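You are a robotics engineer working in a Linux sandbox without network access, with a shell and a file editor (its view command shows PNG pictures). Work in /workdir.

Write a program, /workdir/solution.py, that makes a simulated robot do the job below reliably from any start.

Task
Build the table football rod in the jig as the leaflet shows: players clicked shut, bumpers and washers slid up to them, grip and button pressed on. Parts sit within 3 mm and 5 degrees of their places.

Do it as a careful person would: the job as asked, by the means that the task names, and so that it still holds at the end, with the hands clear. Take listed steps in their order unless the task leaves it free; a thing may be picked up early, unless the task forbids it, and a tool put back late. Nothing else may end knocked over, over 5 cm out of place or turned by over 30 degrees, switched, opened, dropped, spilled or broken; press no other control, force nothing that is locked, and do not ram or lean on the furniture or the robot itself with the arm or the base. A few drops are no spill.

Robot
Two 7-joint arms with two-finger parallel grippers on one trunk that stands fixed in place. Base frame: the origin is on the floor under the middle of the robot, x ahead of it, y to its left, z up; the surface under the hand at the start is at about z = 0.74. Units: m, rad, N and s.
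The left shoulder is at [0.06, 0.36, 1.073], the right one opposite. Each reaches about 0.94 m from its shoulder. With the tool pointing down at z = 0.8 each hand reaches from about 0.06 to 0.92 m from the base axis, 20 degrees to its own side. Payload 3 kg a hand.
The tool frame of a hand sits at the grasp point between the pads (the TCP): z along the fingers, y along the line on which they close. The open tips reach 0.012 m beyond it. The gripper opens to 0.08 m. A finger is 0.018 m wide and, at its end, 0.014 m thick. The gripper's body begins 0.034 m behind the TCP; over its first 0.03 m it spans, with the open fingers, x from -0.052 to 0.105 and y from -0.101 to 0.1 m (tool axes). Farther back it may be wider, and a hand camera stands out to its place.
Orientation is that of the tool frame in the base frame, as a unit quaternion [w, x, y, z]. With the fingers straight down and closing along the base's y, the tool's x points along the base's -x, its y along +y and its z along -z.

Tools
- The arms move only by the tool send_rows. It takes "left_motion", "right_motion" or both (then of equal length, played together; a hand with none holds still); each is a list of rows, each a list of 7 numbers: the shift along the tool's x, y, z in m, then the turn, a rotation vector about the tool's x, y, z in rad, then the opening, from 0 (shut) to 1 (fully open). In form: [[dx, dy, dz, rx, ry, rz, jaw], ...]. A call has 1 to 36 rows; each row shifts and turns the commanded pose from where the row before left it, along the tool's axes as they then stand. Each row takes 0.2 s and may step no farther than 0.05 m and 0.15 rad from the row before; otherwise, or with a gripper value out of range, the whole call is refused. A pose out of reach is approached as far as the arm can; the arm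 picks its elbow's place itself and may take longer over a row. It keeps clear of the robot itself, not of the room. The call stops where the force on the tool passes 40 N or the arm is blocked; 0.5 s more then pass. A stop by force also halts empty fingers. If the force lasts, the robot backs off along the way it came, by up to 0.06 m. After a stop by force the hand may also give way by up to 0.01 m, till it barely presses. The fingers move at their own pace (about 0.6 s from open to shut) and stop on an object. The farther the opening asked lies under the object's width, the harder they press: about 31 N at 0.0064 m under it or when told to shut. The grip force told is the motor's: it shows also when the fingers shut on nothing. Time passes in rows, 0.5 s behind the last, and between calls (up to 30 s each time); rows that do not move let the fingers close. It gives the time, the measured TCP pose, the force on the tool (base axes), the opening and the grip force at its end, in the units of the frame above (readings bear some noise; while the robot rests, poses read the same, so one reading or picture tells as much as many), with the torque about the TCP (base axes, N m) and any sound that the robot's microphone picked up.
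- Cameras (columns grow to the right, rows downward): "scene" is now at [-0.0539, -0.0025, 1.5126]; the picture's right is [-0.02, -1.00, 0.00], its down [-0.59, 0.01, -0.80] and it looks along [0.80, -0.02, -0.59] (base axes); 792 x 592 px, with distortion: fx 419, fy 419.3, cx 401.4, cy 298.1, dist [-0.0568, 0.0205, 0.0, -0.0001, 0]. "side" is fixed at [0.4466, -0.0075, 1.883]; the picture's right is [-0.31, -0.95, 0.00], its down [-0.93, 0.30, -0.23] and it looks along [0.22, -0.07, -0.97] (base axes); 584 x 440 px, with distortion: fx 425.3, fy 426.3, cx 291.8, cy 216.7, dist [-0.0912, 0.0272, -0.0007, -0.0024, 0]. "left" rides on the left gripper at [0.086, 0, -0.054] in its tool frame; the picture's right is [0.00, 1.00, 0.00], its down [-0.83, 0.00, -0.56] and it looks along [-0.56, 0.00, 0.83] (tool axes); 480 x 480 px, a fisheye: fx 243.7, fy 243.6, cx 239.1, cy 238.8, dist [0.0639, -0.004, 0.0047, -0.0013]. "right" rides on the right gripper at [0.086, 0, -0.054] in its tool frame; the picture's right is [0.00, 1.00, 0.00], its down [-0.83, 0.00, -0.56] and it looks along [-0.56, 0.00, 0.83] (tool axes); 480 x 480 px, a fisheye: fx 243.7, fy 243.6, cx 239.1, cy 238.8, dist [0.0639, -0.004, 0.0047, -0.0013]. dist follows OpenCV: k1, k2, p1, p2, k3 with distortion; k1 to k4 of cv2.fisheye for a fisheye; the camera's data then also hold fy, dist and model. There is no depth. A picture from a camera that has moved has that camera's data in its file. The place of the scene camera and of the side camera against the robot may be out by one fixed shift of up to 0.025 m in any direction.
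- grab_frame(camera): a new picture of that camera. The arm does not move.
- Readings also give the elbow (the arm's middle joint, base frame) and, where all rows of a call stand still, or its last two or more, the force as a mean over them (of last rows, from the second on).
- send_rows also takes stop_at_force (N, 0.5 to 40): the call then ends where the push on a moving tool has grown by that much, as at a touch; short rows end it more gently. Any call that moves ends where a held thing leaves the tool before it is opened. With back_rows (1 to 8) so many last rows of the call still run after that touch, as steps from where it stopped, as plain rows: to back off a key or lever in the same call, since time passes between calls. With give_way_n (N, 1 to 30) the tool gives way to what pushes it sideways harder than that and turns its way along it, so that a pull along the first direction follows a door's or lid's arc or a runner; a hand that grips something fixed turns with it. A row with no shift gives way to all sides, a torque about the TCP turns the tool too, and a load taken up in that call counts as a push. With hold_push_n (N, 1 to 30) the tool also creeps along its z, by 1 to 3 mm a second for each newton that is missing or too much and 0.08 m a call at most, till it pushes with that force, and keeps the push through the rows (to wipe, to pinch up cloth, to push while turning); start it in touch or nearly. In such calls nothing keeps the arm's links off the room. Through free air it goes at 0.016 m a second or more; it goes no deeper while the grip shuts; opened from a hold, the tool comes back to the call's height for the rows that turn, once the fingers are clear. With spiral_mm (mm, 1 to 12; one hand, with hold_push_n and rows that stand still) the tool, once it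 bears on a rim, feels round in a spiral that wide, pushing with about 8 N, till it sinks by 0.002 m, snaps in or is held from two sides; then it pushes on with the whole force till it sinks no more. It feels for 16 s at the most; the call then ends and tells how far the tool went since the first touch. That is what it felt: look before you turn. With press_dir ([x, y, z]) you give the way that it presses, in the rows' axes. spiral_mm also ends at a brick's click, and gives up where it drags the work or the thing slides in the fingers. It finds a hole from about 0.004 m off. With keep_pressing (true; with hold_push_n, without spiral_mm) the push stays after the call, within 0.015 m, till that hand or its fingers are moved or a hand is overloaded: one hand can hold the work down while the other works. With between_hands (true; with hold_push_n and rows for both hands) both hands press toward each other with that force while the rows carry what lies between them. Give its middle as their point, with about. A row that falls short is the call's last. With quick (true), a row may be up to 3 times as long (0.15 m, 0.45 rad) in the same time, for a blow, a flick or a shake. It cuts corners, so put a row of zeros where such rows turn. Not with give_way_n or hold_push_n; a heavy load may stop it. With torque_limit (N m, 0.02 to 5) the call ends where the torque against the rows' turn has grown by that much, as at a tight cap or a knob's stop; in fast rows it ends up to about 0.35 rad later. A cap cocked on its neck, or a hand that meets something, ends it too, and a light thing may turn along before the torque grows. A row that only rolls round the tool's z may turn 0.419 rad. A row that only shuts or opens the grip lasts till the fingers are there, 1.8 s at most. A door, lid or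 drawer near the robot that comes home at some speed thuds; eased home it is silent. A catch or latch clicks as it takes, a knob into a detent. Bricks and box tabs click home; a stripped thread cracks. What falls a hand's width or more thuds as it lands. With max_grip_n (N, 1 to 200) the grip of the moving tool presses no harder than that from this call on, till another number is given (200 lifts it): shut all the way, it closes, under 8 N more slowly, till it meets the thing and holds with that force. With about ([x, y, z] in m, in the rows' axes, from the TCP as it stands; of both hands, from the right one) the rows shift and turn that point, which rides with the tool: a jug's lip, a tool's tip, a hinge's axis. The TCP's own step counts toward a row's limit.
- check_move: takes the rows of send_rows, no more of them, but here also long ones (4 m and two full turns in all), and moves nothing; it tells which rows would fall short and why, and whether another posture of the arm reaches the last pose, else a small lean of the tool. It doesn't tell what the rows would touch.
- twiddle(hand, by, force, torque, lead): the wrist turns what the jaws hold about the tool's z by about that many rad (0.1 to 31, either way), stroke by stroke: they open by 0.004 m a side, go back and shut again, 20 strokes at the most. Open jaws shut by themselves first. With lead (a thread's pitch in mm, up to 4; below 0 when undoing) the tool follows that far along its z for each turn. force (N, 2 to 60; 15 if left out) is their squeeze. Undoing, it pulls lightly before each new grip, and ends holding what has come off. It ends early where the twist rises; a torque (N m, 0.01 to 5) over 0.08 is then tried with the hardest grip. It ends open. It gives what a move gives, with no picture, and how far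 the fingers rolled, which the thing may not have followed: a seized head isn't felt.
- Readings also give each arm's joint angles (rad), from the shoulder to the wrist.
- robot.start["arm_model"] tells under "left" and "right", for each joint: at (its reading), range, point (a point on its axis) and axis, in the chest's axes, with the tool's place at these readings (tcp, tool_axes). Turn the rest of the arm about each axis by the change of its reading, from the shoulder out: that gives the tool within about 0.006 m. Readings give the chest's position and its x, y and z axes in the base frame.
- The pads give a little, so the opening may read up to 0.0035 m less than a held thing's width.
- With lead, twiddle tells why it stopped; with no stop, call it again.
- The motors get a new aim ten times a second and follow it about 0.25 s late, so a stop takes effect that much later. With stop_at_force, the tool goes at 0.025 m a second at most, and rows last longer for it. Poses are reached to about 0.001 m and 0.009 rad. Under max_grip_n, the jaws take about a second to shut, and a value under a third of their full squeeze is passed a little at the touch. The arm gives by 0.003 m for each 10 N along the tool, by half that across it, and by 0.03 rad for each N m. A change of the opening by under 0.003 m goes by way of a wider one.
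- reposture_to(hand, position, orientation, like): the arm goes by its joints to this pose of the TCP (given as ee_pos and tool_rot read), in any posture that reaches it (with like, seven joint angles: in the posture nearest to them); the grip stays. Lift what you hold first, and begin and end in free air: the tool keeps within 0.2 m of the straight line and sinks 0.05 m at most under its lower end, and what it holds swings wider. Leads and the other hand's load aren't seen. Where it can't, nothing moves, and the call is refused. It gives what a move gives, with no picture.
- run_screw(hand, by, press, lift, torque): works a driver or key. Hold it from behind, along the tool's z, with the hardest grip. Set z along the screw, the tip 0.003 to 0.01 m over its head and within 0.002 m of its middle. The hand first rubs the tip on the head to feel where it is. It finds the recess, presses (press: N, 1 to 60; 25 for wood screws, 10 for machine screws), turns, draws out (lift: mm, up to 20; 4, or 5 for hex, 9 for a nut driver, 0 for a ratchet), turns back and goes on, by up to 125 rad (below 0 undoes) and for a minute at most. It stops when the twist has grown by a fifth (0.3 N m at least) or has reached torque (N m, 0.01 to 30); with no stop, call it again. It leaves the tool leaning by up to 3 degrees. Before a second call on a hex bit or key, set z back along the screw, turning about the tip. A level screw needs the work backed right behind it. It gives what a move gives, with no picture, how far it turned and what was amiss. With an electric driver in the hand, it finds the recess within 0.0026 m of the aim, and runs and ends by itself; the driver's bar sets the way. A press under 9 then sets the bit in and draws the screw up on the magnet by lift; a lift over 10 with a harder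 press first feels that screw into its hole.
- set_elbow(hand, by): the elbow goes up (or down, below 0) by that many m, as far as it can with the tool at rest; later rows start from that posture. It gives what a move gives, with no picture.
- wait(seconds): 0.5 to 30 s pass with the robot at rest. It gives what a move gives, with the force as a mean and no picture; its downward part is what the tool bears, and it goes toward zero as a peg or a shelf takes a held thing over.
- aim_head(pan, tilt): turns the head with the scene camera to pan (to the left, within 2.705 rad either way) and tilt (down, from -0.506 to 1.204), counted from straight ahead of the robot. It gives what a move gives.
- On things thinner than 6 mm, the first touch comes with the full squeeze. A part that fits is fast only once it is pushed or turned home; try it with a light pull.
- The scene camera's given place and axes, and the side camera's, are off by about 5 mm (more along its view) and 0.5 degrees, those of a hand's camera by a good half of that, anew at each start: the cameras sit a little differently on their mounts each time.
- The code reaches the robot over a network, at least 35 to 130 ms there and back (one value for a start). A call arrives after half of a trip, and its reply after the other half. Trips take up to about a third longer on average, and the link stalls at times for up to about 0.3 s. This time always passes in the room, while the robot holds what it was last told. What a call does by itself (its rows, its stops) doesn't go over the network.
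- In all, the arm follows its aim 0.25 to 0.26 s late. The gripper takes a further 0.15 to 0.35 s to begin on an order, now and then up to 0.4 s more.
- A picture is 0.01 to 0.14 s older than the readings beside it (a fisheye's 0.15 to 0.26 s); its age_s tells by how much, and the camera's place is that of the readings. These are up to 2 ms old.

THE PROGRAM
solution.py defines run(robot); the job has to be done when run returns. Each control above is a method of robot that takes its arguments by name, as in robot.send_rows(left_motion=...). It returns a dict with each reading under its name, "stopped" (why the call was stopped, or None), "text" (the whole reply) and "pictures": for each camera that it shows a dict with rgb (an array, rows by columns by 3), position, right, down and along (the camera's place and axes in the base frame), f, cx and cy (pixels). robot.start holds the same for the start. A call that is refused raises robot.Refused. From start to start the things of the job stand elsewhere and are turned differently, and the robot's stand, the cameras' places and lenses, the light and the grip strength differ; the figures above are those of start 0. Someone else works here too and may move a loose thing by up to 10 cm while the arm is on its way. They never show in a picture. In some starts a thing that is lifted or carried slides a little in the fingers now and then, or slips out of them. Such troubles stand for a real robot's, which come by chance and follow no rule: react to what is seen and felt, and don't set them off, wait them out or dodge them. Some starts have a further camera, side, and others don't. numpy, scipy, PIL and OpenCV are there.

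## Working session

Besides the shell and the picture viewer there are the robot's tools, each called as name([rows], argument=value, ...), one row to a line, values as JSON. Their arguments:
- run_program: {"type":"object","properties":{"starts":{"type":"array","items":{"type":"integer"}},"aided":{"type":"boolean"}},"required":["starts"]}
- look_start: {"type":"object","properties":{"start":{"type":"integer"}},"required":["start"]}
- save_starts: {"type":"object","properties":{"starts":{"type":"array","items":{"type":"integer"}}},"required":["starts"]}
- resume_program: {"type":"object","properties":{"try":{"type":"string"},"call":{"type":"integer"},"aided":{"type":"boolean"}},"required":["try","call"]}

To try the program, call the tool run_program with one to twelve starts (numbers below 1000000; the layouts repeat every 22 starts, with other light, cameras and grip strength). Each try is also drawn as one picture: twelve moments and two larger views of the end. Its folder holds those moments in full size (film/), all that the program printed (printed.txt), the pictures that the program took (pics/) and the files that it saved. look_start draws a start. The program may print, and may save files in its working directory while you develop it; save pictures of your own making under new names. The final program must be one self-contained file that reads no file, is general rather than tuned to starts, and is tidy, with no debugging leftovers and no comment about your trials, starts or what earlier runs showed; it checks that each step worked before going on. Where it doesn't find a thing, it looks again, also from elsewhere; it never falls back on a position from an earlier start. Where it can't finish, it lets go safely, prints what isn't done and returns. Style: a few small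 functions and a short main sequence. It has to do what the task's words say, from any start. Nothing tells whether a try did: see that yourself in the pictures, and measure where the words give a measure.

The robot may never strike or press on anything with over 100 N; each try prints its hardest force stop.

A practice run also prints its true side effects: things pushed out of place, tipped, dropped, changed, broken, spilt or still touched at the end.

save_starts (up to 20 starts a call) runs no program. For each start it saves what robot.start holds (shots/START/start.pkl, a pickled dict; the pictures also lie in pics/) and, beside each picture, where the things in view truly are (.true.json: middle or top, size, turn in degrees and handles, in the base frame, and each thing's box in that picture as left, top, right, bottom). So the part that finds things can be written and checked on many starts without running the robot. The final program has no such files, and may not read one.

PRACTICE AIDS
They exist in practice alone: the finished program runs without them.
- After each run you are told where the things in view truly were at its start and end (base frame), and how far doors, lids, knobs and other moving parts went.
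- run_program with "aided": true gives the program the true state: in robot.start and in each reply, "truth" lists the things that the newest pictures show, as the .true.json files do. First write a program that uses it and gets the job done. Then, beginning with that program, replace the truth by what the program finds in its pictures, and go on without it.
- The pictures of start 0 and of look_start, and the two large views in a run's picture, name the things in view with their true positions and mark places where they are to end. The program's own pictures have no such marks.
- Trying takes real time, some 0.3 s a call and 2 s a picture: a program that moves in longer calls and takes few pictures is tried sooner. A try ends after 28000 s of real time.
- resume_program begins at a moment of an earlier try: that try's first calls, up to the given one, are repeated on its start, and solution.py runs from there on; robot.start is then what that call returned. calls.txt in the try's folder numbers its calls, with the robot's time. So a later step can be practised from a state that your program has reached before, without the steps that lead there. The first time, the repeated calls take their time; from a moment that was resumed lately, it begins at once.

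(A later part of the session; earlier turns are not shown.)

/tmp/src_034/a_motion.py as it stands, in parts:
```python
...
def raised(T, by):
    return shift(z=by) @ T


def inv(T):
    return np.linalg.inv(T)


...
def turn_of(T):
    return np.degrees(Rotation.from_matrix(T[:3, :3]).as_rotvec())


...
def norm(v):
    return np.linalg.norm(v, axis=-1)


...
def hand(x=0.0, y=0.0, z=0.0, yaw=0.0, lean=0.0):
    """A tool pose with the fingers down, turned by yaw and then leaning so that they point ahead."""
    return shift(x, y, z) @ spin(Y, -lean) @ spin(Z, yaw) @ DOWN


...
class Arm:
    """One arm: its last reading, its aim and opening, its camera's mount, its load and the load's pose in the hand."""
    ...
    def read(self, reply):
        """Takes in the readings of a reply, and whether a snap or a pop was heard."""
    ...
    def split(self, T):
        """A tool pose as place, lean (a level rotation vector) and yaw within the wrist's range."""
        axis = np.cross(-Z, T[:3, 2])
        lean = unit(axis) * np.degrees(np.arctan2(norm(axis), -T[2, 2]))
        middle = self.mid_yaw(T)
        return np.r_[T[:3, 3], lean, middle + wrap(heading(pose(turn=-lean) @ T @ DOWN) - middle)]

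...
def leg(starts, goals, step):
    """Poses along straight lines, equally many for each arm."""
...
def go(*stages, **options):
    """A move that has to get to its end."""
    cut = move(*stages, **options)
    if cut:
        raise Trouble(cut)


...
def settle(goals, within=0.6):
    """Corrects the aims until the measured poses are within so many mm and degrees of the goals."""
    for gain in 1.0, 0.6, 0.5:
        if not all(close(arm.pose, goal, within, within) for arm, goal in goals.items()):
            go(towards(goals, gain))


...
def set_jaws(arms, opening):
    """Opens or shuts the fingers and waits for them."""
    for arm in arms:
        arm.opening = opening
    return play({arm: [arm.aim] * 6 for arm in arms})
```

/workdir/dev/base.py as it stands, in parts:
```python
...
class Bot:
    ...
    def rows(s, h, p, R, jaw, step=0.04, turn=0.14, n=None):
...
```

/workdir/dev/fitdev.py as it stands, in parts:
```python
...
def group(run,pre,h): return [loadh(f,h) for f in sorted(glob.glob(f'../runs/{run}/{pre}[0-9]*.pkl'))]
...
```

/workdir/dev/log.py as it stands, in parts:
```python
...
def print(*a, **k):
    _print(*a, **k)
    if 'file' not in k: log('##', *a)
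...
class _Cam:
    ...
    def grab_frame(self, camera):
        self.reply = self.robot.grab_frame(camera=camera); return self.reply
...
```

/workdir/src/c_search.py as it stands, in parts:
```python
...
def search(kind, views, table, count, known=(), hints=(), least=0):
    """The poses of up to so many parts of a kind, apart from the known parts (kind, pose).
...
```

View /tmp/m303.png

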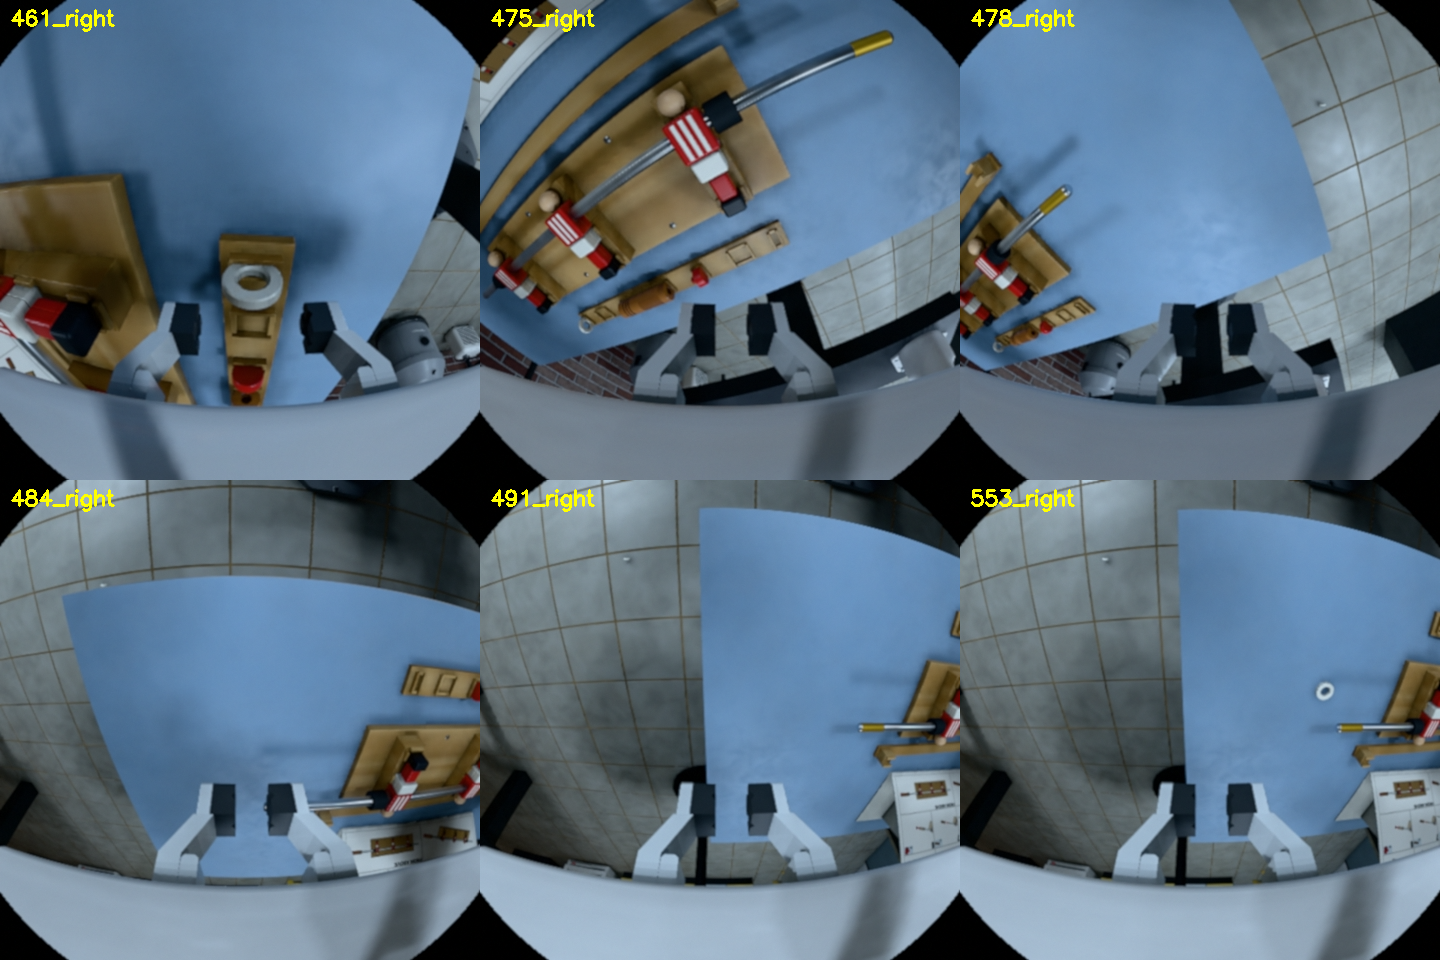

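```bash
cd /workdir && cat src/d_plan.py
```

```text
# ---------------------------------------------------------------- room for the gripper

# Boxes (low, high) in the jig's frame, which lies on the rod's axis over the middle nest.
PLATE, TRAY, RACK = (JIG.low, JIG.high), ((-189, -200, -53), (-151, 200, -45)), ((82, -272, -53), (108, 272, -41))
POSTS = [((82, y - 10, -53), (108, y + 10, -14)) for y in (-256, 256)]
FIXTURES = [PLATE, TRAY, RACK, *POSTS, *(((-92, y - 19, -53), (41, y + 19, -13)) for y in NESTS.values())]
HEADROOM = 42  # only the rod is higher than this over the table


def patch(xs, ys, zs, spacing=4):
    """Points on a slope that spans xs and runs from (ys[0], zs[0]) to (ys[1], zs[1])."""
    count = int(np.hypot(ys[1] - ys[0], zs[1] - zs[0]) / spacing) + 2
    return np.array([(x, y, z) for x in np.linspace(*xs, int((xs[1] - xs[0]) / spacing) + 2)
                     for y, z in zip(np.linspace(*ys, count), np.linspace(*zs, count))])


FINGER = np.vstack([patch((-9.5, 9.5), (0, 14), (12, 12)), patch((-9.5, 9.5), (14, 21), (12, -12)),
                    patch((-9.5, 9.5), (21, 31), (-12, -28))])
PALM = np.vstack([patch((-23, 23), (-102, 102), (-33, -33), 6), patch((-34, 34), (-102, 102), (-42, -42), 8),
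                  patch((-54, 106), (-40, 40), (-43, -43), 8)])


@functools.lru_cache
def gripper(opening):
    """Points on the underside of the gripper, in the tool frame."""
    finger = FINGER + Y * opening / 2
    return np.vstack([finger, finger * [1, -1, 1], PALM])


def underside(kind, margin=0.0):
    (x0, y0, _), (x1, y1, _) = kind.low - margin, kind.high + margin
    return patch((x0, x1), (y0, y1), (kind.low[2],) * 2, 6)


class Relief:
    """A height map of the table from its front edge on, the fixtures and some parts (kind, pose), with margins."""

    def __init__(self, jig, parts=(), front=0):
        self.table = jig[2, 3] - 53
        self.heights = np.full((1200, 2400), self.table, np.float32)
        self.heights[:front] = 0
        blocks = [(jig, low, high) for low, high in FIXTURES] + [(T, kind.low, kind.high) for kind, T in parts]
        for box in sorted(itertools.starmap(corners, blocks), key=lambda box: box[:, 2].max()):
            hull = cv2.convexHull(np.round(box[:, 1::-1] + [1200, 0]).astype(np.int32))
            cv2.fillConvexPoly(self.heights, hull, box[:, 2].max())
            cv2.polylines(self.heights, [hull], True, box[:, 2].max(), 2)

    def depths(self, points):
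        """By how much each of these points would have to rise to be clear."""
        x, y = np.clip(points[:, :2] + [0.5, 1200.5], 0, [1199, 2399]).astype(int).T
        return self.heights[x, y] - points[:, 2]

    def overlap(self, points):
        return self.depths(points).max()

    def covers(self, kind, T):
        """Whether a part lies under the rod, so that it cannot be lifted."""
        return self.overlap(apply(T, underside(kind, 3))) > HEADROOM

    def admits(self, arm, tool, opening):
        """Whether the arm reaches this pose and the gripper can come straight down to it."""
        return tool[2, 2] < 0.05 and self.overlap(apply(tool, gripper(opening))) < 0.5 and arm.reaches(tool)


# ---------------------------------------------------------------- ways to hold and move a part

Grasp = namedtuple('Grasp', 'cost tool width opening seats')
Hop = namedtuple('Hop', 'cost arm grasp start end')


def pinches(tips, width, cost):
    """Grasps with the fingertips at a pose, closing along its y. Only those without extra cost can seat the part."""
    return [Grasp(cost + abs(tilt) / 10 + yaw / 180 + (16 - room) / 4,
                  tips @ hand(0, 0, abs(tilt) / 6, yaw, tilt) @ shift(z=-12), width, width + room, cost == 0)
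            for room in (16, 8) for yaw in (0, 180) for tilt in (0, 12, -12, 24, -24)]


def shell_grasps(seating):
    """Across the torso at the place that leaves room in the jig, or elsewhere to move the shell."""
    places = (seating, 34, 0), (-34, 28, 3), (6, 34, 4), (-78, 22, 6)
    return [grasp for x, width, cost in places for grasp in pinches(shift(x, 0, -5.2), width, cost)]


def round_grasps(along, above, width):
    """Across the axis, high enough to keep the fingertips off the rails of the tray."""
    return [Grasp(2 * (yaw < 0) + abs(pitch) / 5, shift(y=along) @ spin(X, pitch) @ hand(0, 0, above, yaw),
                  width, 46, True) for yaw in (90, -90) for pitch in (0, 7, -7)]


def stray_grasps(width, alongs, flat_depth=None, thickness=None):
    """For a round part that has left the tray: across it as it lies on its side or flat, or by its faces."""
    places = [(shift(0, along, -2) @ spin(Z, 90), width) for along in alongs]
    places += [(shift(y=-flat_depth) @ spin(X, -90) @ spin(Z, 90), width)] if flat_depth is not None else []
    places += [(np.eye(4), thickness)] if thickness else []
    return [grasp for tips, size in places for grasp in pinches(tips, size, 6)]


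GRASPS = {PEGGED: shell_grasps(-12), STRIPED: shell_grasps(-19.5),
          BUMPER: round_grasps(0, 5.3, 30) + stray_grasps(30, [0], -1, 24),
          WASHER: round_grasps(0, 5.3, 30) + stray_grasps(30, [0], 2.3, 7),
          GRIP: round_grasps(15, 5.8, 29) + stray_grasps(29, [0, -33, 33]),
          BUTTON: round_grasps(-6.5, 7.5, 26) + stray_grasps(26, [0], 4)}
PRESSES = [Grasp(lean / 10, hand(-10, 0, 6.5 + lean / 6, yaw, lean) @ shift(z=-12), 0, 0, False)
           for lean in (0, 12, 24) for yaw in (0, 90, -90)]
ROLLS = [spin(Y, roll) for roll in (0, -5, 5, -9, 9, -14, 14, -20, 20)]


def symmetries(kind, T):
    """The turns that leave a part, lying as it does, the same to the gripper."""
    if abs(T[2, 1]) > 0.7:
        return [spin(Y, roll) for roll in range(0, 360, 45)]
    return [spin(Z, turn) for turn in ((0, 180) if kind in RINGS else (0,))]


def holds(relief, ways, kind, path, turns=(np.eye(4),)):
    """The hops, cheapest first, of those ways (arm, grasp) that have room all along a path. Round parts may roll."""
    rolls, found = ROLLS[:1] if kind in SHELLS else ROLLS, []
    for arm, grasp in ways:
        hops = []
        for (k, roll), turn in itertools.product(enumerate(rolls), turns):
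            poses = [T @ turn @ roll for T in path]
            cost = grasp.cost + k / 4 + arm.strain(poses[-1] @ grasp.tool)
            cheaper = all(cost < hop.cost for hop in hops)
            if cheaper and all(relief.admits(arm, T @ grasp.tool, grasp.opening) for T in poses):
                hops = [Hop(cost, arm, grasp, poses[0], poses[-1])]
        found += hops
    return sorted(found, key=lambda hop: hop.cost)


def cheapest(takes, puts):
    """The best hop that takes a part and puts it down with one arm and one grasp, or None."""
    hops = [put._replace(cost=take.cost + put.cost, start=take.start) for take in takes for put in puts
            if take.arm is put.arm and take.grasp is put.grasp]
    return min(hops, key=lambda hop: hop.cost, default=None)


def free_spots(bench, relief, kind, T, goal):
    """Places on the bare table where a part could lie, as (detour, pose), the shortest detour first."""
    spots, foot = [], underside(kind, 10)
    for x, y, turn in itertools.product(range(535, 800, 10), range(-720, 721, 40), range(0, 360, 45)):
        spot = pose((x, y, relief.table - kind.low[2]), Z * turn)
        if relief.overlap(apply(spot, foot)) < 1 and bench.is_bare(apply(spot, foot)):
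            spots.append((norm((spot - T)[:3, 3]) + norm((spot - goal)[:3, 3]), spot))
    return sorted(spots, key=lambda spot: spot[0])


def relay(bench, relief, kind, takes, puts):
    """The best hop to a place on the table from which one of the hops puts can be made, or None."""
    def best_ways(hops):
        return [(arm, hop.grasp) for arm in bench.arms for hop in [h for h in hops if h.arm is arm][:4]]

    best, ways_in, ways_out = None, best_ways(takes), best_ways(puts)
    for detour, spot in free_spots(bench, relief, kind, takes[0].start, puts[0].end):
        if best and 2 * (takes[0].cost + puts[0].cost) + detour / 100 > best.cost:
            break
        first = cheapest(takes, holds(relief, ways_in, kind, [spot]))
        second = first and cheapest(holds(relief, ways_out, kind, [spot]), puts)
        if second and (not best or first.cost + second.cost + detour / 100 < best.cost):
            best = first._replace(cost=first.cost + second.cost + detour / 100)
    return best


def drag(bench, relief, kind, T):
    """A hop on which the shut fingers press on a shell and slide it to where it can be gripped, or None."""
    presses = [Grasp(0, inv(T) @ hand(*apply(T, (x, 0, 6.5 + lean / 5)), yaw, lean) @ shift(z=-12), 0, 0, False)
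               for lean in (0, 12, 24) for x in (-10, -34, 8) for yaw in (0, 90, -90, 45, -45)]
    body = underside(kind)[abs(underside(kind)[:, 1]) < 12]
    ways = list(itertools.product(bench.arms, GRASPS[kind][:10]))
    for distance, turn in itertools.product(range(30, 181, 30), heading(T) + np.arange(0, 360, 15)):
        path = [moved(T, d * spin(Z, turn)[:3, 0]) for d in np.linspace(0, distance, 7)]
        depths = np.array([relief.depths(apply(P, body)) for P in path[1:]])
        if (depths[depths < HEADROOM] >= 3).any() or relief.covers(kind, path[-1]):
            continue
        if bench.is_bare(apply(path[-1], body)) and any(hop.cost < 2 for hop in holds(relief, ways, kind, path[-1:])):
            for press, arm in itertools.product(presses, bench.arms):
                if all(relief.admits(arm, P @ press.tool, 0) for P in path):
                    return Hop(0, arm, press, T, path[-1])
    return None


def route(bench, part, path, later=()):
    """The next hop that brings a part towards the path into its seat, and whether it is the last.

    later are parts (kind, pose) that will be in the way by the time it is seated.
    """
    kind, now, then = part.kind, bench.relief(part), bench.relief(part, later)
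    if kind in SHELLS and then.overlap(apply(path[-1], underside(kind))) > 10:
        raise Trouble(f'something lies in the seat of the {kind.name}')
    ways, turns = list(itertools.product(bench.arms, GRASPS[kind])), symmetries(kind, part.pose)
    puts = holds(then, [(arm, grasp) for arm, grasp in ways if grasp.seats], kind, path)
    last = cheapest(holds(then, [(hop.arm, hop.grasp) for hop in puts], kind, [part.pose], turns), puts)
    if last and not then.covers(kind, part.pose):
        return last, True
    takes = not now.covers(kind, part.pose) and holds(now, ways, kind, [part.pose], turns)
    hop = takes and puts and relay(bench, then, kind, takes, puts)
    if not hop and kind in SHELLS:
        hop = drag(bench, now, kind, part.pose)
    if not hop:
        raise Trouble(f'there is no room to handle the {kind.name}')
    return hop, False
```

```bash
cd /workdir && for f in runs/*/log.txt; do if grep -q "^##.*left the tool" $f; then python - "$f" <<'E'
import sys,re
L=open(sys.argv[1]).read().split('\n')
step=''
for i,l in enumerate(L):
    if l.startswith('=='): step=l[3:].split(' (')[0]
    if l.startswith('##') and 'left the tool' in l:
        prev=[p for p in L[max(0,i-4):i] if 'left the tool' in p]
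        pos=re.search(r'\[[^\]]*\]',prev[-1]).group(0) if prev else ''
        row=re.search(r'row \d+',l)
        key={'washer':'washer','bumper':'bumper','grip':'grip','button':'button'}
        k=[v for kk,v in key.items() if kk in step]
        nxt=''
        if k:
            nxt=next((p.strip()[:150] for p in L[i:i+25] if 'search '+k[0] in p),'')
        print(sys.argv[1].split('/')[1],step,row.group(0) if row else '',pos,nxt)
E
fi; done; cat dev/x_drop3.py
```

```text
025_start40 left pegged shell row 8 [795.3  80.6 818.1] 
029_start0 right pegged shell row 1 [ 800.5 -229.5  786.6] 
030_start11 left striped shell row 8 [664.9 -80.1 835.2] 
030_start13 rod row 10 [636.5 459.3 969.5] 
031_start102 room for the rod row 3 [ 582.5 -418.9  769.6] 
031_start105 left washer row 17 [727.6 342.2 793.8] search washer v079 8 1 / 1 [703. 294. 756.  95.]
031_start106 right pegged shell row 5 [678.5 180.  779.7] 
031_start106 right pegged shell row 5 [681.  179.9 780.2] 
031_start106 middle pegged shell row 5 [643.2 120.1 779.1] 
031_start106 middle striped shell row 2 [ 672.  -461.1  784.1] 
031_start108 right pegged shell row 5 [599.5 158.5 777.8] 

# ---- practice only: lets go of some loads in mid-carry
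_rng, _todrop = [None], []
_glide = Bench.glide
def _dropping_glide(bench, goals):
    arm = next(iter(goals))
    if arm.load and arm.load.kind in _todrop and norm((goals[arm] - arm.aim)[:2, 3]) > 30 and _rng[0].random() < (1 if arm.load.kind is ROD else 0.6):
        _todrop.remove(arm.load.kind); share = _rng[0].uniform(0.05, 0.95); rise = 0
        for a, path in leg({a: a.aim for a in goals}, goals, 15).items():
            points = np.vstack([gripper(a.width), apply(a.held, underside(a.load.kind))])
            rise = max(rise, bench.relief().overlap(np.vstack([apply(T, points) for T in [a.aim] + path])) + 15)
        paths = {a: [a.aim] for a in goals}
        for G in {a: raised(a.aim, rise) for a in goals}, {a: raised(g, rise) for a, g in goals.items()}, goals:
            for a, poses in leg({a: p[-1] for a, p in paths.items()}, G, 40).items(): paths[a] += poses + poses[-1:]
        n = len(paths[arm]) - 1; first = min(max(int(share * n) - 2, 0), 30); motion = {}
        droppers = [list(goals)[_rng[0].integers(len(goals))]]
        for a in goals:
            rows = motion[a.name + '_motion'] = []
            for k, T in enumerate(paths[a][1:first + 5]):
                step, a.aim = inv(a.aim) @ T, T
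                rows.append([*(step[:3, 3] / 1000).tolist(), *np.radians(turn_of(step)).tolist(), (a.width + 8) / 80 if k >= first and a in droppers else 0.0])
        reply = arm.robot.send_rows(**motion); _calls[0] += 1
        for a in goals: a.read(reply); a.aim = a.pose
        log('## inject drop', arm.load.kind.name, f'row {first} of {n}', droppers[0].name, droppers[0].pose[:3, 3])
        set_jaws(droppers, 0)
        raise Trouble('injected drop')
    return _glide(bench, goals)
Bench.glide = _dropping_glide
_leaflet = leaflet
def leaflet(b): return _leaflet(b)[:8]
_run = run
def run(robot):
    _rng[0] = np.random.default_rng(int(abs(robot.start['left_ee_pos'][1]) * 1e4))
    _todrop[:] = [PEGGED, STRIPED, STRIPED, PEGGED if _rng[0].random() < 0.5 else PEGGED]
    _run(robot)
```

```bash
cd /workdir && grep -l "passed 40\|force on the tool\|over 40" runs/03*/log.txt | head; grep -h -B6 -A3 "40 N" runs/031*/log.txt | cut -c1-250 | head -40
```

```text
runs/030_start3/log.txt
runs/031_start106/log.txt
runs/031_start107/log.txt
  fit bumper ['v094', 'v095'] q0.72 [809.9  69.7 793. ] d [-0.2  0.5  0.1 -0.   0.  -1. ] 
== right washer (call 463, real 1066s) [-16  17  -3 107   1  55 -20] [ 15  56   8  66 -12  50 -64]
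  fit washer ['v096'] q0.81 [ 641.7 -316.2  763.9] d [-0.4 -0.9  1.   0.2 -0.  -0.1] 
  fit washer ['v096', 'v097'] q0.81 [ 641.3 -315.4  762.6] d [-0.4  0.  -0.3  0.1 -0.  -0.7] 
  hop right last cost 0.2 open 46 [ 641. -316.  768.    0.   -5.    0.   90.] -> [ 810. -488.  798.    0.    0.   -0.   90.]
   creep c473 r [ -0.  -0. -25.] False off [ 0.2 -0.4  0.7] w46.3 F [0.2 0.1 0.6]
   c477 t830 r [ 641.  -315.8  768.2] w28.4 F [-0.4 -1.2 -0.2] {} stopped in row 2 (right hand): the force on the tool passed its limit at 40 N (the readings are from after the stop); the commanded pose is now the measured one 
  fit washer ['v098'] q0.47 [ 780.6 -524.2  794. ] d [0.1 0.1 1.1 0.  0.1 0.1] 
   creep c489 r [ 0. 27.  0.] False off [ 0.2 -0.6  0. ] w28.4 F [ 0.  -0.3 -0.4]
  thread True [ 0.2 22.4  0. ] of 23.0
--
  fit bumper ['v067', 'v068'] q0.74 [810.6 119.5 792.5] d [ 0.4  0.2  0.  -0.   0.  -0.9] 
== right washer (call 395, real 783s) [-15  17  -4 107   2  56 -20] [  7  56  14  67 -16  54 -66]
  fit washer ['v069'] q0.85 [ 641.8 -266.   763. ] d [-0.1  0.7  0.4  0.2 -0.  -0.4] 
  fit washer ['v069', 'v070'] q0.82 [ 641.5 -265.9  762.8] d [-0.4 -0.2  0.2  0.2 -0.  -0.3] 
  hop right last cost 0.2 open 46 [ 641. -266.  768.   -0.   -5.    0.   90.] -> [ 810. -438.  798.   -0.    0.    0.   90.]
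   creep c405 r [ -0.  -0. -25.] False off [-0.1  0.3 -0.2] w46.2 F [ 0.9  0.6 -0.6]
   c406 t621 r [ 641.  -265.4  768.1] w28.4 F [-0.2 -0.2  0.9] {} stopped in row 2 (right hand): the force on the tool passed its limit at 40 N (the readings are from after the stop); the commanded pose is now the measured one 
  fit washer ['v071'] q0.54 [ 780.2 -474.1  793.6] d [ 0.1  0.   1.4 -0.   0.   0.1] 
   creep c418 r [-0. 27. -0.] False off [-0.1  0.2  0.9] w28.4 F [ 0.2 -1.4 -2.4]
  thread True [-0.1 23.2  0.9] of 23.0
```

```bash
cd /workdir && cp solution.py /tmp/solution_034.py && cat > dev/x_roll.py <<'E'

# ---- practice only: lets go of the rings in mid-carry at different speeds
def where(robot, arm):
    seen = []
    for camera in 'scene', arm.name:
        seen += [(t['name'], 1000 * np.array(t['centre'])) for t in robot.grab_frame(camera=camera)['truth']]
    return seen

def run(robot):
    arms = Arm(robot, 'right'), Arm(robot, 'left')
    rng = np.random.default_rng(int(abs(robot.start['left_ee_pos'][1]) * 1e4))
    go({a: hand(650, 560 * a.side, 1000) for a in arms})
    seen = where(robot, arms[0])
    y0 = [p for n, p in seen if 'grip' in n][0][1] - 30
    speeds = [40, 10] if rng.random() < 0.5 else [10, 40]
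    for k, (name, x, dy) in enumerate([('bumper', 639, 135), ('washer', 641.3, 186)]):
        for arm, step in zip(arms, speeds):
            y = y0 + dy * arm.side
            arm.opening = 46
            tool = hand(x, y, 768.2, 90)
            go({arm: raised(tool, 120)}, {arm: raised(tool, 20)}, rest=1); settle({arm: raised(tool, 20)})
            go({arm: tool}, step=5); settle({arm: tool}); set_jaws([arm], 30); set_jaws([arm], 0)
            if not 25 < arm.width < 31:
                print(name, arm.name, 'missed', arm.width)
            go({arm: raised(arm.aim, 25)}, step=8)
            goal = hand(780, y0 + (-394 if arm.side < 0 else 324), 798, -90 * arm.side)
            path = leg({arm: arm.aim}, {arm: goal}, step)[arm]
            n = len(path); first = max(int(rng.uniform(0.15, 0.9) * n) - 2, 0); rows = []
            for i, T in enumerate(path[:first + 4]):
                d, arm.aim = inv(arm.aim) @ T, T
                rows.append([*(d[:3, 3] / 1000).tolist(), *np.radians(turn_of(d)).tolist(), 36 / 80 if i >= first else 0.0])
            reply = robot.send_rows(**{arm.name + '_motion': rows}); arm.read(reply); arm.aim = arm.pose; arm.opening = 36
            at = path[min(first + 1, n - 1)][:3, 3]
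            go({arm: raised(arm.aim, 120)}); robot.wait(seconds=6)
            now = [p for nm, p in where(robot, arm) if name in nm and p[1] * arm.side > y0 * arm.side]
            print('DROP', name, arm.name, step, f'{first}/{n}', at[:2].round(), now[0].round() if now else 'unseen', round(norm(now[0][:2] - at[:2])) if now else '')
            go({arm: hand(650, 560 * arm.side, 1000)})
E
cat src/a_motion.py dev/x_roll.py > solution.py; python -c "import ast;ast.parse(open('solution.py').read())"; grep -h -A1 "== left washer\|== left bumper\|== right bumper" runs/033_start11[2-4]/log.txt >/dev/null; grep -h "hop" runs/033_start112/log.txt | tail -6
```

```text
  hop right last cost 0.2 open 46 [ 638. -265.  768.    0.   -5.    0.   90.] -> [ 810. -480.  798.    0.    0.   -0.   90.]
  hop left last cost 1.0 open 46 [638.   5. 768.   0.  -5.   0. -90.] -> [810. 150. 798.   0.  -5.   0. -90.]
  hop right last cost 0.2 open 46 [ 641. -316.  768.    0.   -5.    0.   90.] -> [ 810. -488.  798.    0.    0.   -0.   90.]
  hop left last cost 1.0 open 46 [641.  56. 768.   0.  -5.   0. -90.] -> [810. 159. 798.   0.  -5.   0. -90.]
  hop right last cost 0.0 open 46 [642. -85. 768.   0.   0.  -0.  90.] -> [ 810. -483.  799.    0.    0.   -0.   90.]
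  hop right last cost 0.2 open 46 [ 641. -209.  768.    4.    0.   -0.   90.] -> [ 809. -558.  801.    0.   -5.    0.   90.]
```

run_program(starts=[0,1,2,3,4,5,6,8], aided=true)

```text
start 0: the program ran to its end; ended at 122 s after 59 calls; force stops 0; side effects: none; picture: runs/035_start0/film.png
truly, at the start (base frame, m): steel rod middle [0.905, -0.13, 0.777], turned 90.0 degrees; pegged player shell middle [0.641, 0.116, 0.749], turned -115.0 degrees; pegged player shell middle [0.776, 0.279, 0.749], turned 8.0 degrees; pegged player shell middle [0.672, 0.287, 0.749], turned 170.0 degrees; rubber bumper middle [0.639, 0.005, 0.763], turned 0.0 degrees; nylon washer middle [0.641, 0.056, 0.763], turned -180.0 degrees; rubber bumper middle [0.639, -0.265, 0.763], turned 0.0 degrees; nylon washer middle [0.642, -0.316, 0.763], turned -180.0 degrees; striped player shell middle [0.714, -0.464, 0.746], turned -2.0 degrees; striped player shell middle [0.624, -0.427, 0.746], turned -24.0 degrees; striped player shell middle [0.766, -0.668, 0.746], turned 107.0 degrees; wooden grip middle [0.641, -0.1, 0.762], turned 180.0 degrees; end button middle [0.641, -0.199, 0.761], turned 134.0 degrees
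truly, at the end (base frame, m): steel rod middle [0.905, -0.13, 0.777], turned 90.0 degrees; pegged player shell middle [0.641, 0.116, 0.749], turned -115.0 degrees; pegged player shell middle [0.776, 0.282, 0.749], turned 11.0 degrees; pegged player shell middle [0.672, 0.287, 0.749], turned 170.0 degrees; rubber bumper middle [0.768, 0.202, 0.754], turned 54.0 degrees; nylon washer middle [0.746, 0.159, 0.755], turned -131.0 degrees; rubber bumper middle [0.694, -0.322, 0.755], turned 89.0 degrees; nylon washer middle [0.675, -0.411, 0.743], turned 138.0 degrees; striped player shell middle [0.714, -0.464, 0.747], turned -2.0 degrees; striped player shell middle [0.624, -0.427, 0.746], turned -24.0 degrees; striped player shell middle [0.766, -0.668, 0.746], turned 107.0 degrees; wooden grip middle [0.641, -0.1, 0.762], turned 180.0 degrees; end button middle [0.641, -0.199, 0.761], turned 134.0 degrees; floor fan vanes middle [0.45, 0.764, 0.99], turned to 0.0 degrees (shut 0.0, open 180.0)
truly, parts that move: floor fan vanes turns from 0 (shut) to 180 (open) degrees: 0 at the start, 0 to 0 on the way, 0 at the end
DROP bumper right 40 0/8 [ 674. -329.] [ 694. -322.  755.] 21
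DROP bumper left 10 14/24 [733. 131.] [768. 202. 754.] 79
DROP washer right 40 1/7 [ 701. -406.] [ 675. -411.  743.] 26
DROP washer left 10 16/23 [750. 164.] [746. 159. 755.] 6

start 1: the program ran to its end; ended at 126 s after 64 calls; force stops 0; side effects: rod bumper on the floor; picture: runs/035_start1/film.png
truly, at the start (base frame, m): steel rod middle [0.905, -0.13, 0.777], turned 90.0 degrees; pegged player shell middle [0.624, 0.179, 0.749], turned -34.0 degrees; pegged player shell middle [0.841, 0.239, 0.749], turned 170.0 degrees; pegged player shell middle [0.646, 0.299, 0.749], turned -73.0 degrees; rubber bumper middle [0.639, 0.005, 0.763], turned 0.0 degrees; nylon washer middle [0.641, 0.056, 0.763], turned -180.0 degrees; rubber bumper middle [0.639, -0.265, 0.763], turned 0.0 degrees; nylon washer middle [0.642, -0.316, 0.763], turned -180.0 degrees; striped player shell middle [0.58, -0.186, 0.746], turned -178.0 degrees; striped player shell middle [0.854, -0.471, 0.746], turned -109.0 degrees; striped player shell middle [0.709, -0.524, 0.746], turned -115.0 degrees; wooden grip middle [0.641, -0.1, 0.762], turned 180.0 degrees; end button middle [0.641, -0.199, 0.761], turned 134.0 degrees
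truly, at the end (base frame, m): steel rod middle [0.905, -0.13, 0.777], turned 90.0 degrees; pegged player shell middle [0.624, 0.179, 0.749], turned -35.0 degrees; pegged player shell middle [0.841, 0.239, 0.749], turned 170.0 degrees; pegged player shell middle [0.646, 0.299, 0.749], turned -73.0 degrees; rubber bumper middle [0.36, -0.519, 0.015], turned -105.0 degrees; nylon washer middle [0.668, 0.084, 0.743], turned 73.0 degrees; rubber bumper middle [0.659, -0.361, 0.752], turned -52.0 degrees; nylon washer middle [0.682, -0.339, 0.755], turned 179.0 degrees; striped player shell middle [0.58, -0.186, 0.746], turned -178.0 degrees; striped player shell middle [0.854, -0.471, 0.746], turned -109.0 degrees; striped player shell middle [0.709, -0.524, 0.746], turned -115.0 degrees; wooden grip middle [0.641, -0.1, 0.762], turned 180.0 degrees; end button middle [0.641, -0.199, 0.761], turned 134.0 degrees; floor fan vanes middle [0.45, 0.764, 0.99], turned to 0.0 degrees (shut 0.0, open 180.0)
truly, parts that move: floor fan vanes turns from 0 (shut) to 180 (open) degrees: 0 at the start, 0 to 0 on the way, 0 at the end
DROP bumper right 40 1/8 [ 692. -362.] [ 659. -361.  752.] 34
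DROP bumper left 10 13/24 [727. 123.] unseen 
DROP washer right 40 0/7 [ 682. -375.] [ 682. -339.  755.] 36
DROP washer left 10 5/23 [684.  98.] [668.  84. 743.] 21

start 2: the program crashed; ended at 74 s after 41 calls; force stops 1, the hardest at 47 N; side effects: none; picture: runs/035_start2/film.png
truly, at the start (base frame, m): steel rod middle [0.905, -0.13, 0.777], turned 90.0 degrees; pegged player shell middle [0.755, 0.308, 0.749], turned -121.0 degrees; pegged player shell middle [0.818, 0.18, 0.749], turned 39.0 degrees; pegged player shell middle [0.636, 0.201, 0.749], turned 114.0 degrees; rubber bumper middle [0.639, 0.005, 0.763], turned 0.0 degrees; nylon washer middle [0.641, 0.056, 0.763], turned -180.0 degrees; rubber bumper middle [0.639, -0.265, 0.763], turned 0.0 degrees; nylon washer middle [0.642, -0.316, 0.763], turned -180.0 degrees; striped player shell middle [0.641, -0.568, 0.746], turned 122.0 degrees; striped player shell middle [0.635, -0.415, 0.746], turned 110.0 degrees; striped player shell middle [0.863, -0.47, 0.746], turned 0.0 degrees; wooden grip middle [0.641, -0.1, 0.762], turned 180.0 degrees; end button middle [0.641, -0.199, 0.761], turned 134.0 degrees
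truly, at the end (base frame, m): steel rod middle [0.905, -0.13, 0.777], turned 90.0 degrees; pegged player shell middle [0.755, 0.308, 0.749], turned -121.0 degrees; pegged player shell middle [0.818, 0.18, 0.749], turned 39.0 degrees; pegged player shell middle [0.636, 0.201, 0.749], turned 114.0 degrees; rubber bumper middle [0.685, 0.067, 0.755], turned -56.0 degrees; nylon washer middle [0.641, 0.056, 0.763], turned 180.0 degrees; rubber bumper middle [0.678, -0.295, 0.754], turned -142.0 degrees; nylon washer middle [0.642, -0.316, 0.763], turned 180.0 degrees; striped player shell middle [0.641, -0.568, 0.746], turned 122.0 degrees; striped player shell middle [0.635, -0.415, 0.746], turned 110.0 degrees; striped player shell middle [0.863, -0.47, 0.746], turned 0.0 degrees; wooden grip middle [0.641, -0.1, 0.762], turned 180.0 degrees; end button middle [0.641, -0.199, 0.761], turned 134.0 degrees; floor fan vanes middle [0.45, 0.764, 0.99], turned to 0.0 degrees (shut 0.0, open 180.0)
truly, parts that move: floor fan vanes turns from 0 (shut) to 180 (open) degrees: 0 at the start, 0 to 0 on the way, 0 at the end
DROP bumper right 40 0/8 [ 675. -330.] [ 678. -295.  754.] 35
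DROP bumper left 10 6/24 [686.  68.] [685.  67. 755.] 2
Traceback (most recent call last):
  File "solution.py", line 252, in run
    go({arm: tool}, step=5); settle({arm: tool}); set_jaws([arm], 30); set_jaws([arm], 0)
                             ~~~~~~^^^^^^^^^^^^^
  File "solution.py", line 212, in settle
    go(towards(goals, gain))
    ~~^^^^^^^^^^^^^^^^^^^^^^
  File "solution.py", line 199, in go
    raise Trouble(cut)
<run_path>.Trouble: stopped in row 2 (right hand): the force on the tool passed its limit at 47 N (the readings are from after the stop); the commanded pose is now the measured one

start 3: the program crashed; ended at 103 s after 55 calls; force stops 1, the hardest at 41 N; side effects: rod bumper is still touched; picture: runs/035_start3/film.png
truly, at the start (base frame, m): steel rod middle [0.905, -0.13, 0.777], turned 90.0 degrees; pegged player shell middle [0.798, 0.188, 0.749], turned 44.0 degrees; pegged player shell middle [0.582, 0.144, 0.749], turned 172.0 degrees; pegged player shell middle [0.703, 0.351, 0.749], turned -69.0 degrees; rubber bumper middle [0.639, 0.005, 0.763], turned 0.0 degrees; nylon washer middle [0.641, 0.056, 0.763], turned -180.0 degrees; rubber bumper middle [0.639, -0.265, 0.763], turned 0.0 degrees; nylon washer middle [0.642, -0.316, 0.763], turned -180.0 degrees; striped player shell middle [0.811, -0.45, 0.746], turned -133.0 degrees; striped player shell middle [0.635, -0.422, 0.746], turned -62.0 degrees; striped player shell middle [0.664, -0.571, 0.746], turned -162.0 degrees; wooden grip middle [0.641, -0.1, 0.762], turned 180.0 degrees; end button middle [0.641, -0.199, 0.761], turned 134.0 degrees
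truly, at the end (base frame, m): steel rod middle [0.905, -0.13, 0.777], turned 90.0 degrees; pegged player shell middle [0.798, 0.188, 0.749], turned 44.0 degrees; pegged player shell middle [0.582, 0.144, 0.749], turned 172.0 degrees; pegged player shell middle [0.703, 0.351, 0.749], turned -69.0 degrees; rubber bumper middle [0.676, 0.063, 0.752], turned -134.0 degrees; nylon washer middle [0.641, 0.057, 0.763], turned -179.0 degrees; rubber bumper middle [0.732, -0.422, 0.755], turned 180.0 degrees; nylon washer middle [0.681, -0.361, 0.755], turned -179.0 degrees; striped player shell middle [0.811, -0.45, 0.746], turned -133.0 degrees; striped player shell middle [0.635, -0.422, 0.746], turned -62.0 degrees; striped player shell middle [0.664, -0.571, 0.746], turned -162.0 degrees; wooden grip middle [0.641, -0.1, 0.762], turned 180.0 degrees; end button middle [0.641, -0.199, 0.761], turned 134.0 degrees
truly, parts that move: floor fan vanes turns from 0 (shut) to 180 (open) degrees: 0 at the start, 0 to 0 on the way, 0 at the end
DROP bumper right 40 4/8 [ 745. -459.] [ 732. -422.  755.] 40
DROP bumper left 10 5/24 [679.  60.] [676.  64. 752.] 5
DROP washer right 40 0/7 [ 682. -377.] [ 681. -361.  755.] 16
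Traceback (most recent call last):
  File "solution.py", line 252, in run
    go({arm: tool}, step=5); settle({arm: tool}); set_jaws([arm], 30); set_jaws([arm], 0)
                             ~~~~~~^^^^^^^^^^^^^
  File "solution.py", line 212, in settle
    go(towards(goals, gain))
    ~~^^^^^^^^^^^^^^^^^^^^^^
  File "solution.py", line 199, in go
    raise Trouble(cut)
<run_path>.Trouble: stopped in row 2 (left hand): the force on the tool passed its limit at 41 N (the readings are from after the stop); the commanded pose is now the measured one

start 4: the program ran to its end; ended at 121 s after 60 calls; force stops 0; side effects: none; picture: runs/035_start4/film.png
truly, at the start (base frame, m): steel rod middle [0.905, -0.13, 0.777], turned 90.0 degrees; pegged player shell middle [0.625, 0.165, 0.749], turned -24.0 degrees; pegged player shell middle [0.75, 0.197, 0.749], turned -139.0 degrees; pegged player shell middle [0.717, 0.352, 0.749], turned 24.0 degrees; rubber bumper middle [0.639, 0.005, 0.763], turned 0.0 degrees; nylon washer middle [0.641, 0.056, 0.763], turned -180.0 degrees; rubber bumper middle [0.639, -0.265, 0.763], turned 0.0 degrees; nylon washer middle [0.641, -0.316, 0.763], turned -180.0 degrees; striped player shell middle [0.72, -0.406, 0.746], turned -89.0 degrees; striped player shell middle [0.581, -0.426, 0.746], turned 164.0 degrees; striped player shell middle [0.723, -0.616, 0.746], turned 28.0 degrees; wooden grip middle [0.641, -0.1, 0.762], turned 180.0 degrees; end button middle [0.641, -0.199, 0.761], turned 134.0 degrees
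truly, at the end (base frame, m): steel rod middle [0.905, -0.13, 0.777], turned 90.0 degrees; pegged player shell middle [0.625, 0.165, 0.749], turned -24.0 degrees; pegged player shell middle [0.75, 0.197, 0.749], turned -139.0 degrees; pegged player shell middle [0.717, 0.352, 0.749], turned 24.0 degrees; rubber bumper middle [0.727, 0.172, 0.752], turned -135.0 degrees; nylon washer middle [0.737, 0.131, 0.743], turned 173.0 degrees; rubber bumper middle [0.752, -0.443, 0.755], turned 178.0 degrees; nylon washer middle [0.688, -0.353, 0.755], turned 179.0 degrees; striped player shell middle [0.72, -0.406, 0.746], turned -89.0 degrees; striped player shell middle [0.581, -0.426, 0.746], turned 164.0 degrees; striped player shell middle [0.723, -0.616, 0.746], turned 28.0 degrees; wooden grip middle [0.641, -0.1, 0.762], turned 180.0 degrees; end button middle [0.641, -0.199, 0.761], turned 134.0 degrees; floor fan vanes middle [0.45, 0.763, 0.99], turned to 0.0 degrees (shut 0.0, open 180.0)
truly, parts that move: floor fan vanes turns from 0 (shut) to 180 (open) degrees: 0 at the start, 0 to 0 on the way, 0 at the end
DROP bumper right 40 4/8 [ 745. -459.] [ 752. -443.  755.] 18
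DROP bumper left 10 12/24 [721. 115.] [727. 172. 752.] 57
DROP washer right 40 0/7 [ 681. -376.] [ 688. -353.  755.] 23
DROP washer left 10 12/23 [727. 140.] [737. 131. 743.] 14

start 5: the program ran to its end; ended at 119 s after 58 calls; force stops 0; side effects: none; picture: runs/035_start5/film.png
truly, at the start (base frame, m): steel rod middle [0.905, -0.13, 0.777], turned 90.0 degrees; pegged player shell middle [0.751, 0.304, 0.749], turned -146.0 degrees; pegged player shell middle [0.631, 0.144, 0.749], turned 146.0 degrees; pegged player shell middle [0.61, 0.331, 0.749], turned 22.0 degrees; rubber bumper middle [0.639, 0.005, 0.763], turned 0.0 degrees; nylon washer middle [0.641, 0.056, 0.763], turned -180.0 degrees; rubber bumper middle [0.639, -0.265, 0.763], turned 0.0 degrees; nylon washer middle [0.642, -0.316, 0.763], turned -180.0 degrees; striped player shell middle [0.641, -0.435, 0.747], turned -87.0 degrees; striped player shell middle [0.643, -0.578, 0.746], turned -140.0 degrees; striped player shell middle [0.791, -0.497, 0.746], turned -174.0 degrees; wooden grip middle [0.641, -0.1, 0.762], turned 180.0 degrees; end button middle [0.641, -0.199, 0.761], turned 134.0 degrees
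truly, at the end (base frame, m): steel rod middle [0.905, -0.13, 0.777], turned 90.0 degrees; pegged player shell middle [0.751, 0.304, 0.749], turned -146.0 degrees; pegged player shell middle [0.631, 0.144, 0.749], turned 146.0 degrees; pegged player shell middle [0.61, 0.331, 0.749], turned 22.0 degrees; rubber bumper middle [0.875, 0.117, 0.755], turned -12.0 degrees; nylon washer middle [0.688, 0.101, 0.755], turned 120.0 degrees; rubber bumper middle [0.678, -0.272, 0.752], turned -113.0 degrees; nylon washer middle [0.686, -0.386, 0.755], turned 180.0 degrees; striped player shell middle [0.641, -0.435, 0.747], turned -87.0 degrees; striped player shell middle [0.643, -0.578, 0.746], turned -140.0 degrees; striped player shell middle [0.791, -0.497, 0.746], turned -174.0 degrees; wooden grip middle [0.641, -0.1, 0.762], turned 180.0 degrees; end button middle [0.641, -0.199, 0.761], turned 134.0 degrees; floor fan vanes middle [0.45, 0.764, 0.99], turned to 0.0 degrees (shut 0.0, open 180.0)
truly, parts that move: floor fan vanes turns from 0 (shut) to 180 (open) degrees: 0 at the start, 0 to 0 on the way, 0 at the end
DROP bumper right 10 4/30 [ 667. -317.] [ 678. -272.  752.] 46
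DROP bumper left 40 13/23 [731. 128.] [875. 117. 755.] 145
DROP washer right 10 5/26 [ 678. -372.] [ 686. -386.  755.] 16
DROP washer left 40 7/23 [696. 110.] [688. 101. 755.] 12

start 6: the program crashed; ended at 105 s after 55 calls; force stops 1, the hardest at 44 N; side effects: rod bumper is still touched; picture: runs/035_start6/film.png
truly, at the start (base frame, m): steel rod middle [0.905, -0.13, 0.777], turned 90.0 degrees; pegged player shell middle [0.739, 0.328, 0.749], turned 108.0 degrees; pegged player shell middle [0.627, 0.193, 0.749], turned 45.0 degrees; pegged player shell middle [0.801, 0.185, 0.749], turned -166.0 degrees; rubber bumper middle [0.639, 0.005, 0.763], turned 0.0 degrees; nylon washer middle [0.641, 0.056, 0.763], turned -180.0 degrees; rubber bumper middle [0.639, -0.265, 0.763], turned 0.0 degrees; nylon washer middle [0.641, -0.316, 0.763], turned -180.0 degrees; striped player shell middle [0.659, -0.374, 0.746], turned -110.0 degrees; striped player shell middle [0.711, -0.457, 0.746], turned -94.0 degrees; striped player shell middle [0.759, -0.587, 0.746], turned 137.0 degrees; wooden grip middle [0.641, -0.1, 0.762], turned 180.0 degrees; end button middle [0.641, -0.199, 0.761], turned 134.0 degrees
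truly, at the end (base frame, m): steel rod middle [0.905, -0.13, 0.777], turned 90.0 degrees; pegged player shell middle [0.739, 0.328, 0.749], turned 108.0 degrees; pegged player shell middle [0.627, 0.193, 0.749], turned 45.0 degrees; pegged player shell middle [0.801, 0.185, 0.749], turned -166.0 degrees; rubber bumper middle [0.684, 0.065, 0.752], turned -92.0 degrees; nylon washer middle [0.641, 0.056, 0.763], turned -179.0 degrees; rubber bumper middle [0.74, -0.419, 0.755], turned 168.0 degrees; nylon washer middle [0.726, -0.441, 0.753], turned 105.0 degrees; striped player shell middle [0.659, -0.374, 0.746], turned -110.0 degrees; striped player shell middle [0.71, -0.46, 0.747], turned -95.0 degrees; striped player shell middle [0.759, -0.587, 0.746], turned 137.0 degrees; wooden grip middle [0.641, -0.1, 0.762], turned 180.0 degrees; end button middle [0.641, -0.199, 0.761], turned 134.0 degrees
truly, parts that move: floor fan vanes turns from 0 (shut) to 180 (open) degrees: 0 at the start, 0 to 0 on the way, 0 at the end
DROP bumper right 40 4/8 [ 744. -459.] [ 742. -419.  755.] 40
DROP bumper left 10 5/24 [680.  60.] [682.  65. 752.] 5
DROP washer right 40 3/7 [ 741. -465.] [ 726. -441.  753.] 28
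Traceback (most recent call last):
  File "solution.py", line 252, in run
    go({arm: tool}, step=5); settle({arm: tool}); set_jaws([arm], 30); set_jaws([arm], 0)
                             ~~~~~~^^^^^^^^^^^^^
  File "solution.py", line 212, in settle
    go(towards(goals, gain))
    ~~^^^^^^^^^^^^^^^^^^^^^^
  File "solution.py", line 199, in go
    raise Trouble(cut)
<run_path>.Trouble: stopped in row 2 (left hand): the force on the tool passed its limit at 44 N (the readings are from after the stop); the commanded pose is now the measured one

start 8: the program crashed; ended at 110 s after 59 calls; force stops 1, the hardest at 52 N; side effects: rod bumper is still touched; picture: runs/035_start8/film.png
truly, at the start (base frame, m): steel rod middle [0.905, -0.13, 0.777], turned 90.0 degrees; pegged player shell middle [0.719, 0.145, 0.749], turned 124.0 degrees; pegged player shell middle [0.832, 0.256, 0.749], turned 179.0 degrees; pegged player shell middle [0.64, 0.356, 0.749], turned 103.0 degrees; rubber bumper middle [0.639, 0.005, 0.763], turned 0.0 degrees; nylon washer middle [0.641, 0.056, 0.763], turned -180.0 degrees; rubber bumper middle [0.639, -0.265, 0.763], turned 0.0 degrees; nylon washer middle [0.641, -0.316, 0.763], turned -180.0 degrees; striped player shell middle [0.65, -0.432, 0.746], turned 74.0 degrees; striped player shell middle [0.832, -0.436, 0.746], turned -82.0 degrees; striped player shell middle [0.629, -0.549, 0.746], turned -150.0 degrees; wooden grip middle [0.641, -0.1, 0.762], turned 180.0 degrees; end button middle [0.641, -0.199, 0.761], turned 134.0 degrees
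truly, at the end (base frame, m): steel rod middle [0.905, -0.13, 0.777], turned 90.0 degrees; pegged player shell middle [0.719, 0.145, 0.749], turned 124.0 degrees; pegged player shell middle [0.832, 0.256, 0.749], turned 179.0 degrees; pegged player shell middle [0.64, 0.356, 0.749], turned 103.0 degrees; rubber bumper middle [0.677, 0.068, 0.756], turned 169.0 degrees; nylon washer middle [0.641, 0.056, 0.763], turned -179.0 degrees; rubber bumper middle [0.625, -0.293, 0.762], turned -5.0 degrees; nylon washer middle [0.713, -0.422, 0.755], turned 180.0 degrees; striped player shell middle [0.65, -0.432, 0.746], turned 74.0 degrees; striped player shell middle [0.832, -0.436, 0.746], turned -82.0 degrees; striped player shell middle [0.629, -0.549, 0.746], turned -150.0 degrees; wooden grip middle [0.641, -0.1, 0.762], turned 180.0 degrees; end button middle [0.641, -0.199, 0.761], turned 134.0 degrees
truly, parts that move: floor fan vanes turns from 0 (shut) to 180 (open) degrees: 0 at the start, 0 to 0 on the way, 0 at the end
DROP bumper right 10 2/30 [ 658. -300.] [ 658. -295.  763.] 5
DROP bumper left 40 3/23 [669.  47.] [675.  68. 756.] 22
DROP washer right 10 11/25 [ 713. -425.] [ 713. -422.  755.] 3
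Traceback (most recent call last):
  File "solution.py", line 252, in run
    go({arm: tool}, step=5); settle({arm: tool}); set_jaws([arm], 30); set_jaws([arm], 0)
                             ~~~~~~^^^^^^^^^^^^^
  File "solution.py", line 212, in settle
    go(towards(goals, gain))
    ~~^^^^^^^^^^^^^^^^^^^^^^
  File "solution.py", line 199, in go
    raise Trouble(cut)
<run_path>.Trouble: stopped in row 2 (left hand): the force on the tool passed its limit at 52 N (the readings are from after the stop); the commanded pose is now the measured one
```

```bash
cd /workdir && cp /tmp/solution_034.py solution.py && sed -n 508,530p runs/034_start303/calls.txt | tr '\n' ';'; echo; grep -n "JIG = " -A6 src/b_vision.py | head -20
```

```text
508 941.2 s send_rows;509 942.2 s send_rows;510 943.6 s send_rows;511 945.0 s send_rows;512 946.4 s send_rows;513 948.6 s send_rows;514 950.4 s send_rows;515 957.1 s send_rows;516 962.5 s send_rows;517 963.5 s send_rows;518 964.5 s send_rows;519 965.9 s send_rows;520 967.3 s send_rows;521 968.7 s send_rows;522 970.2 s send_rows;523 971.5 s send_rows;524 973.6 s send_rows;525 977.0 s send_rows;526 979.6 s send_rows;527 982.8 s reposture_to;528 987.6 s send_rows;529 987.7 s grab_frame;530 988.0 s grab_frame;
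```

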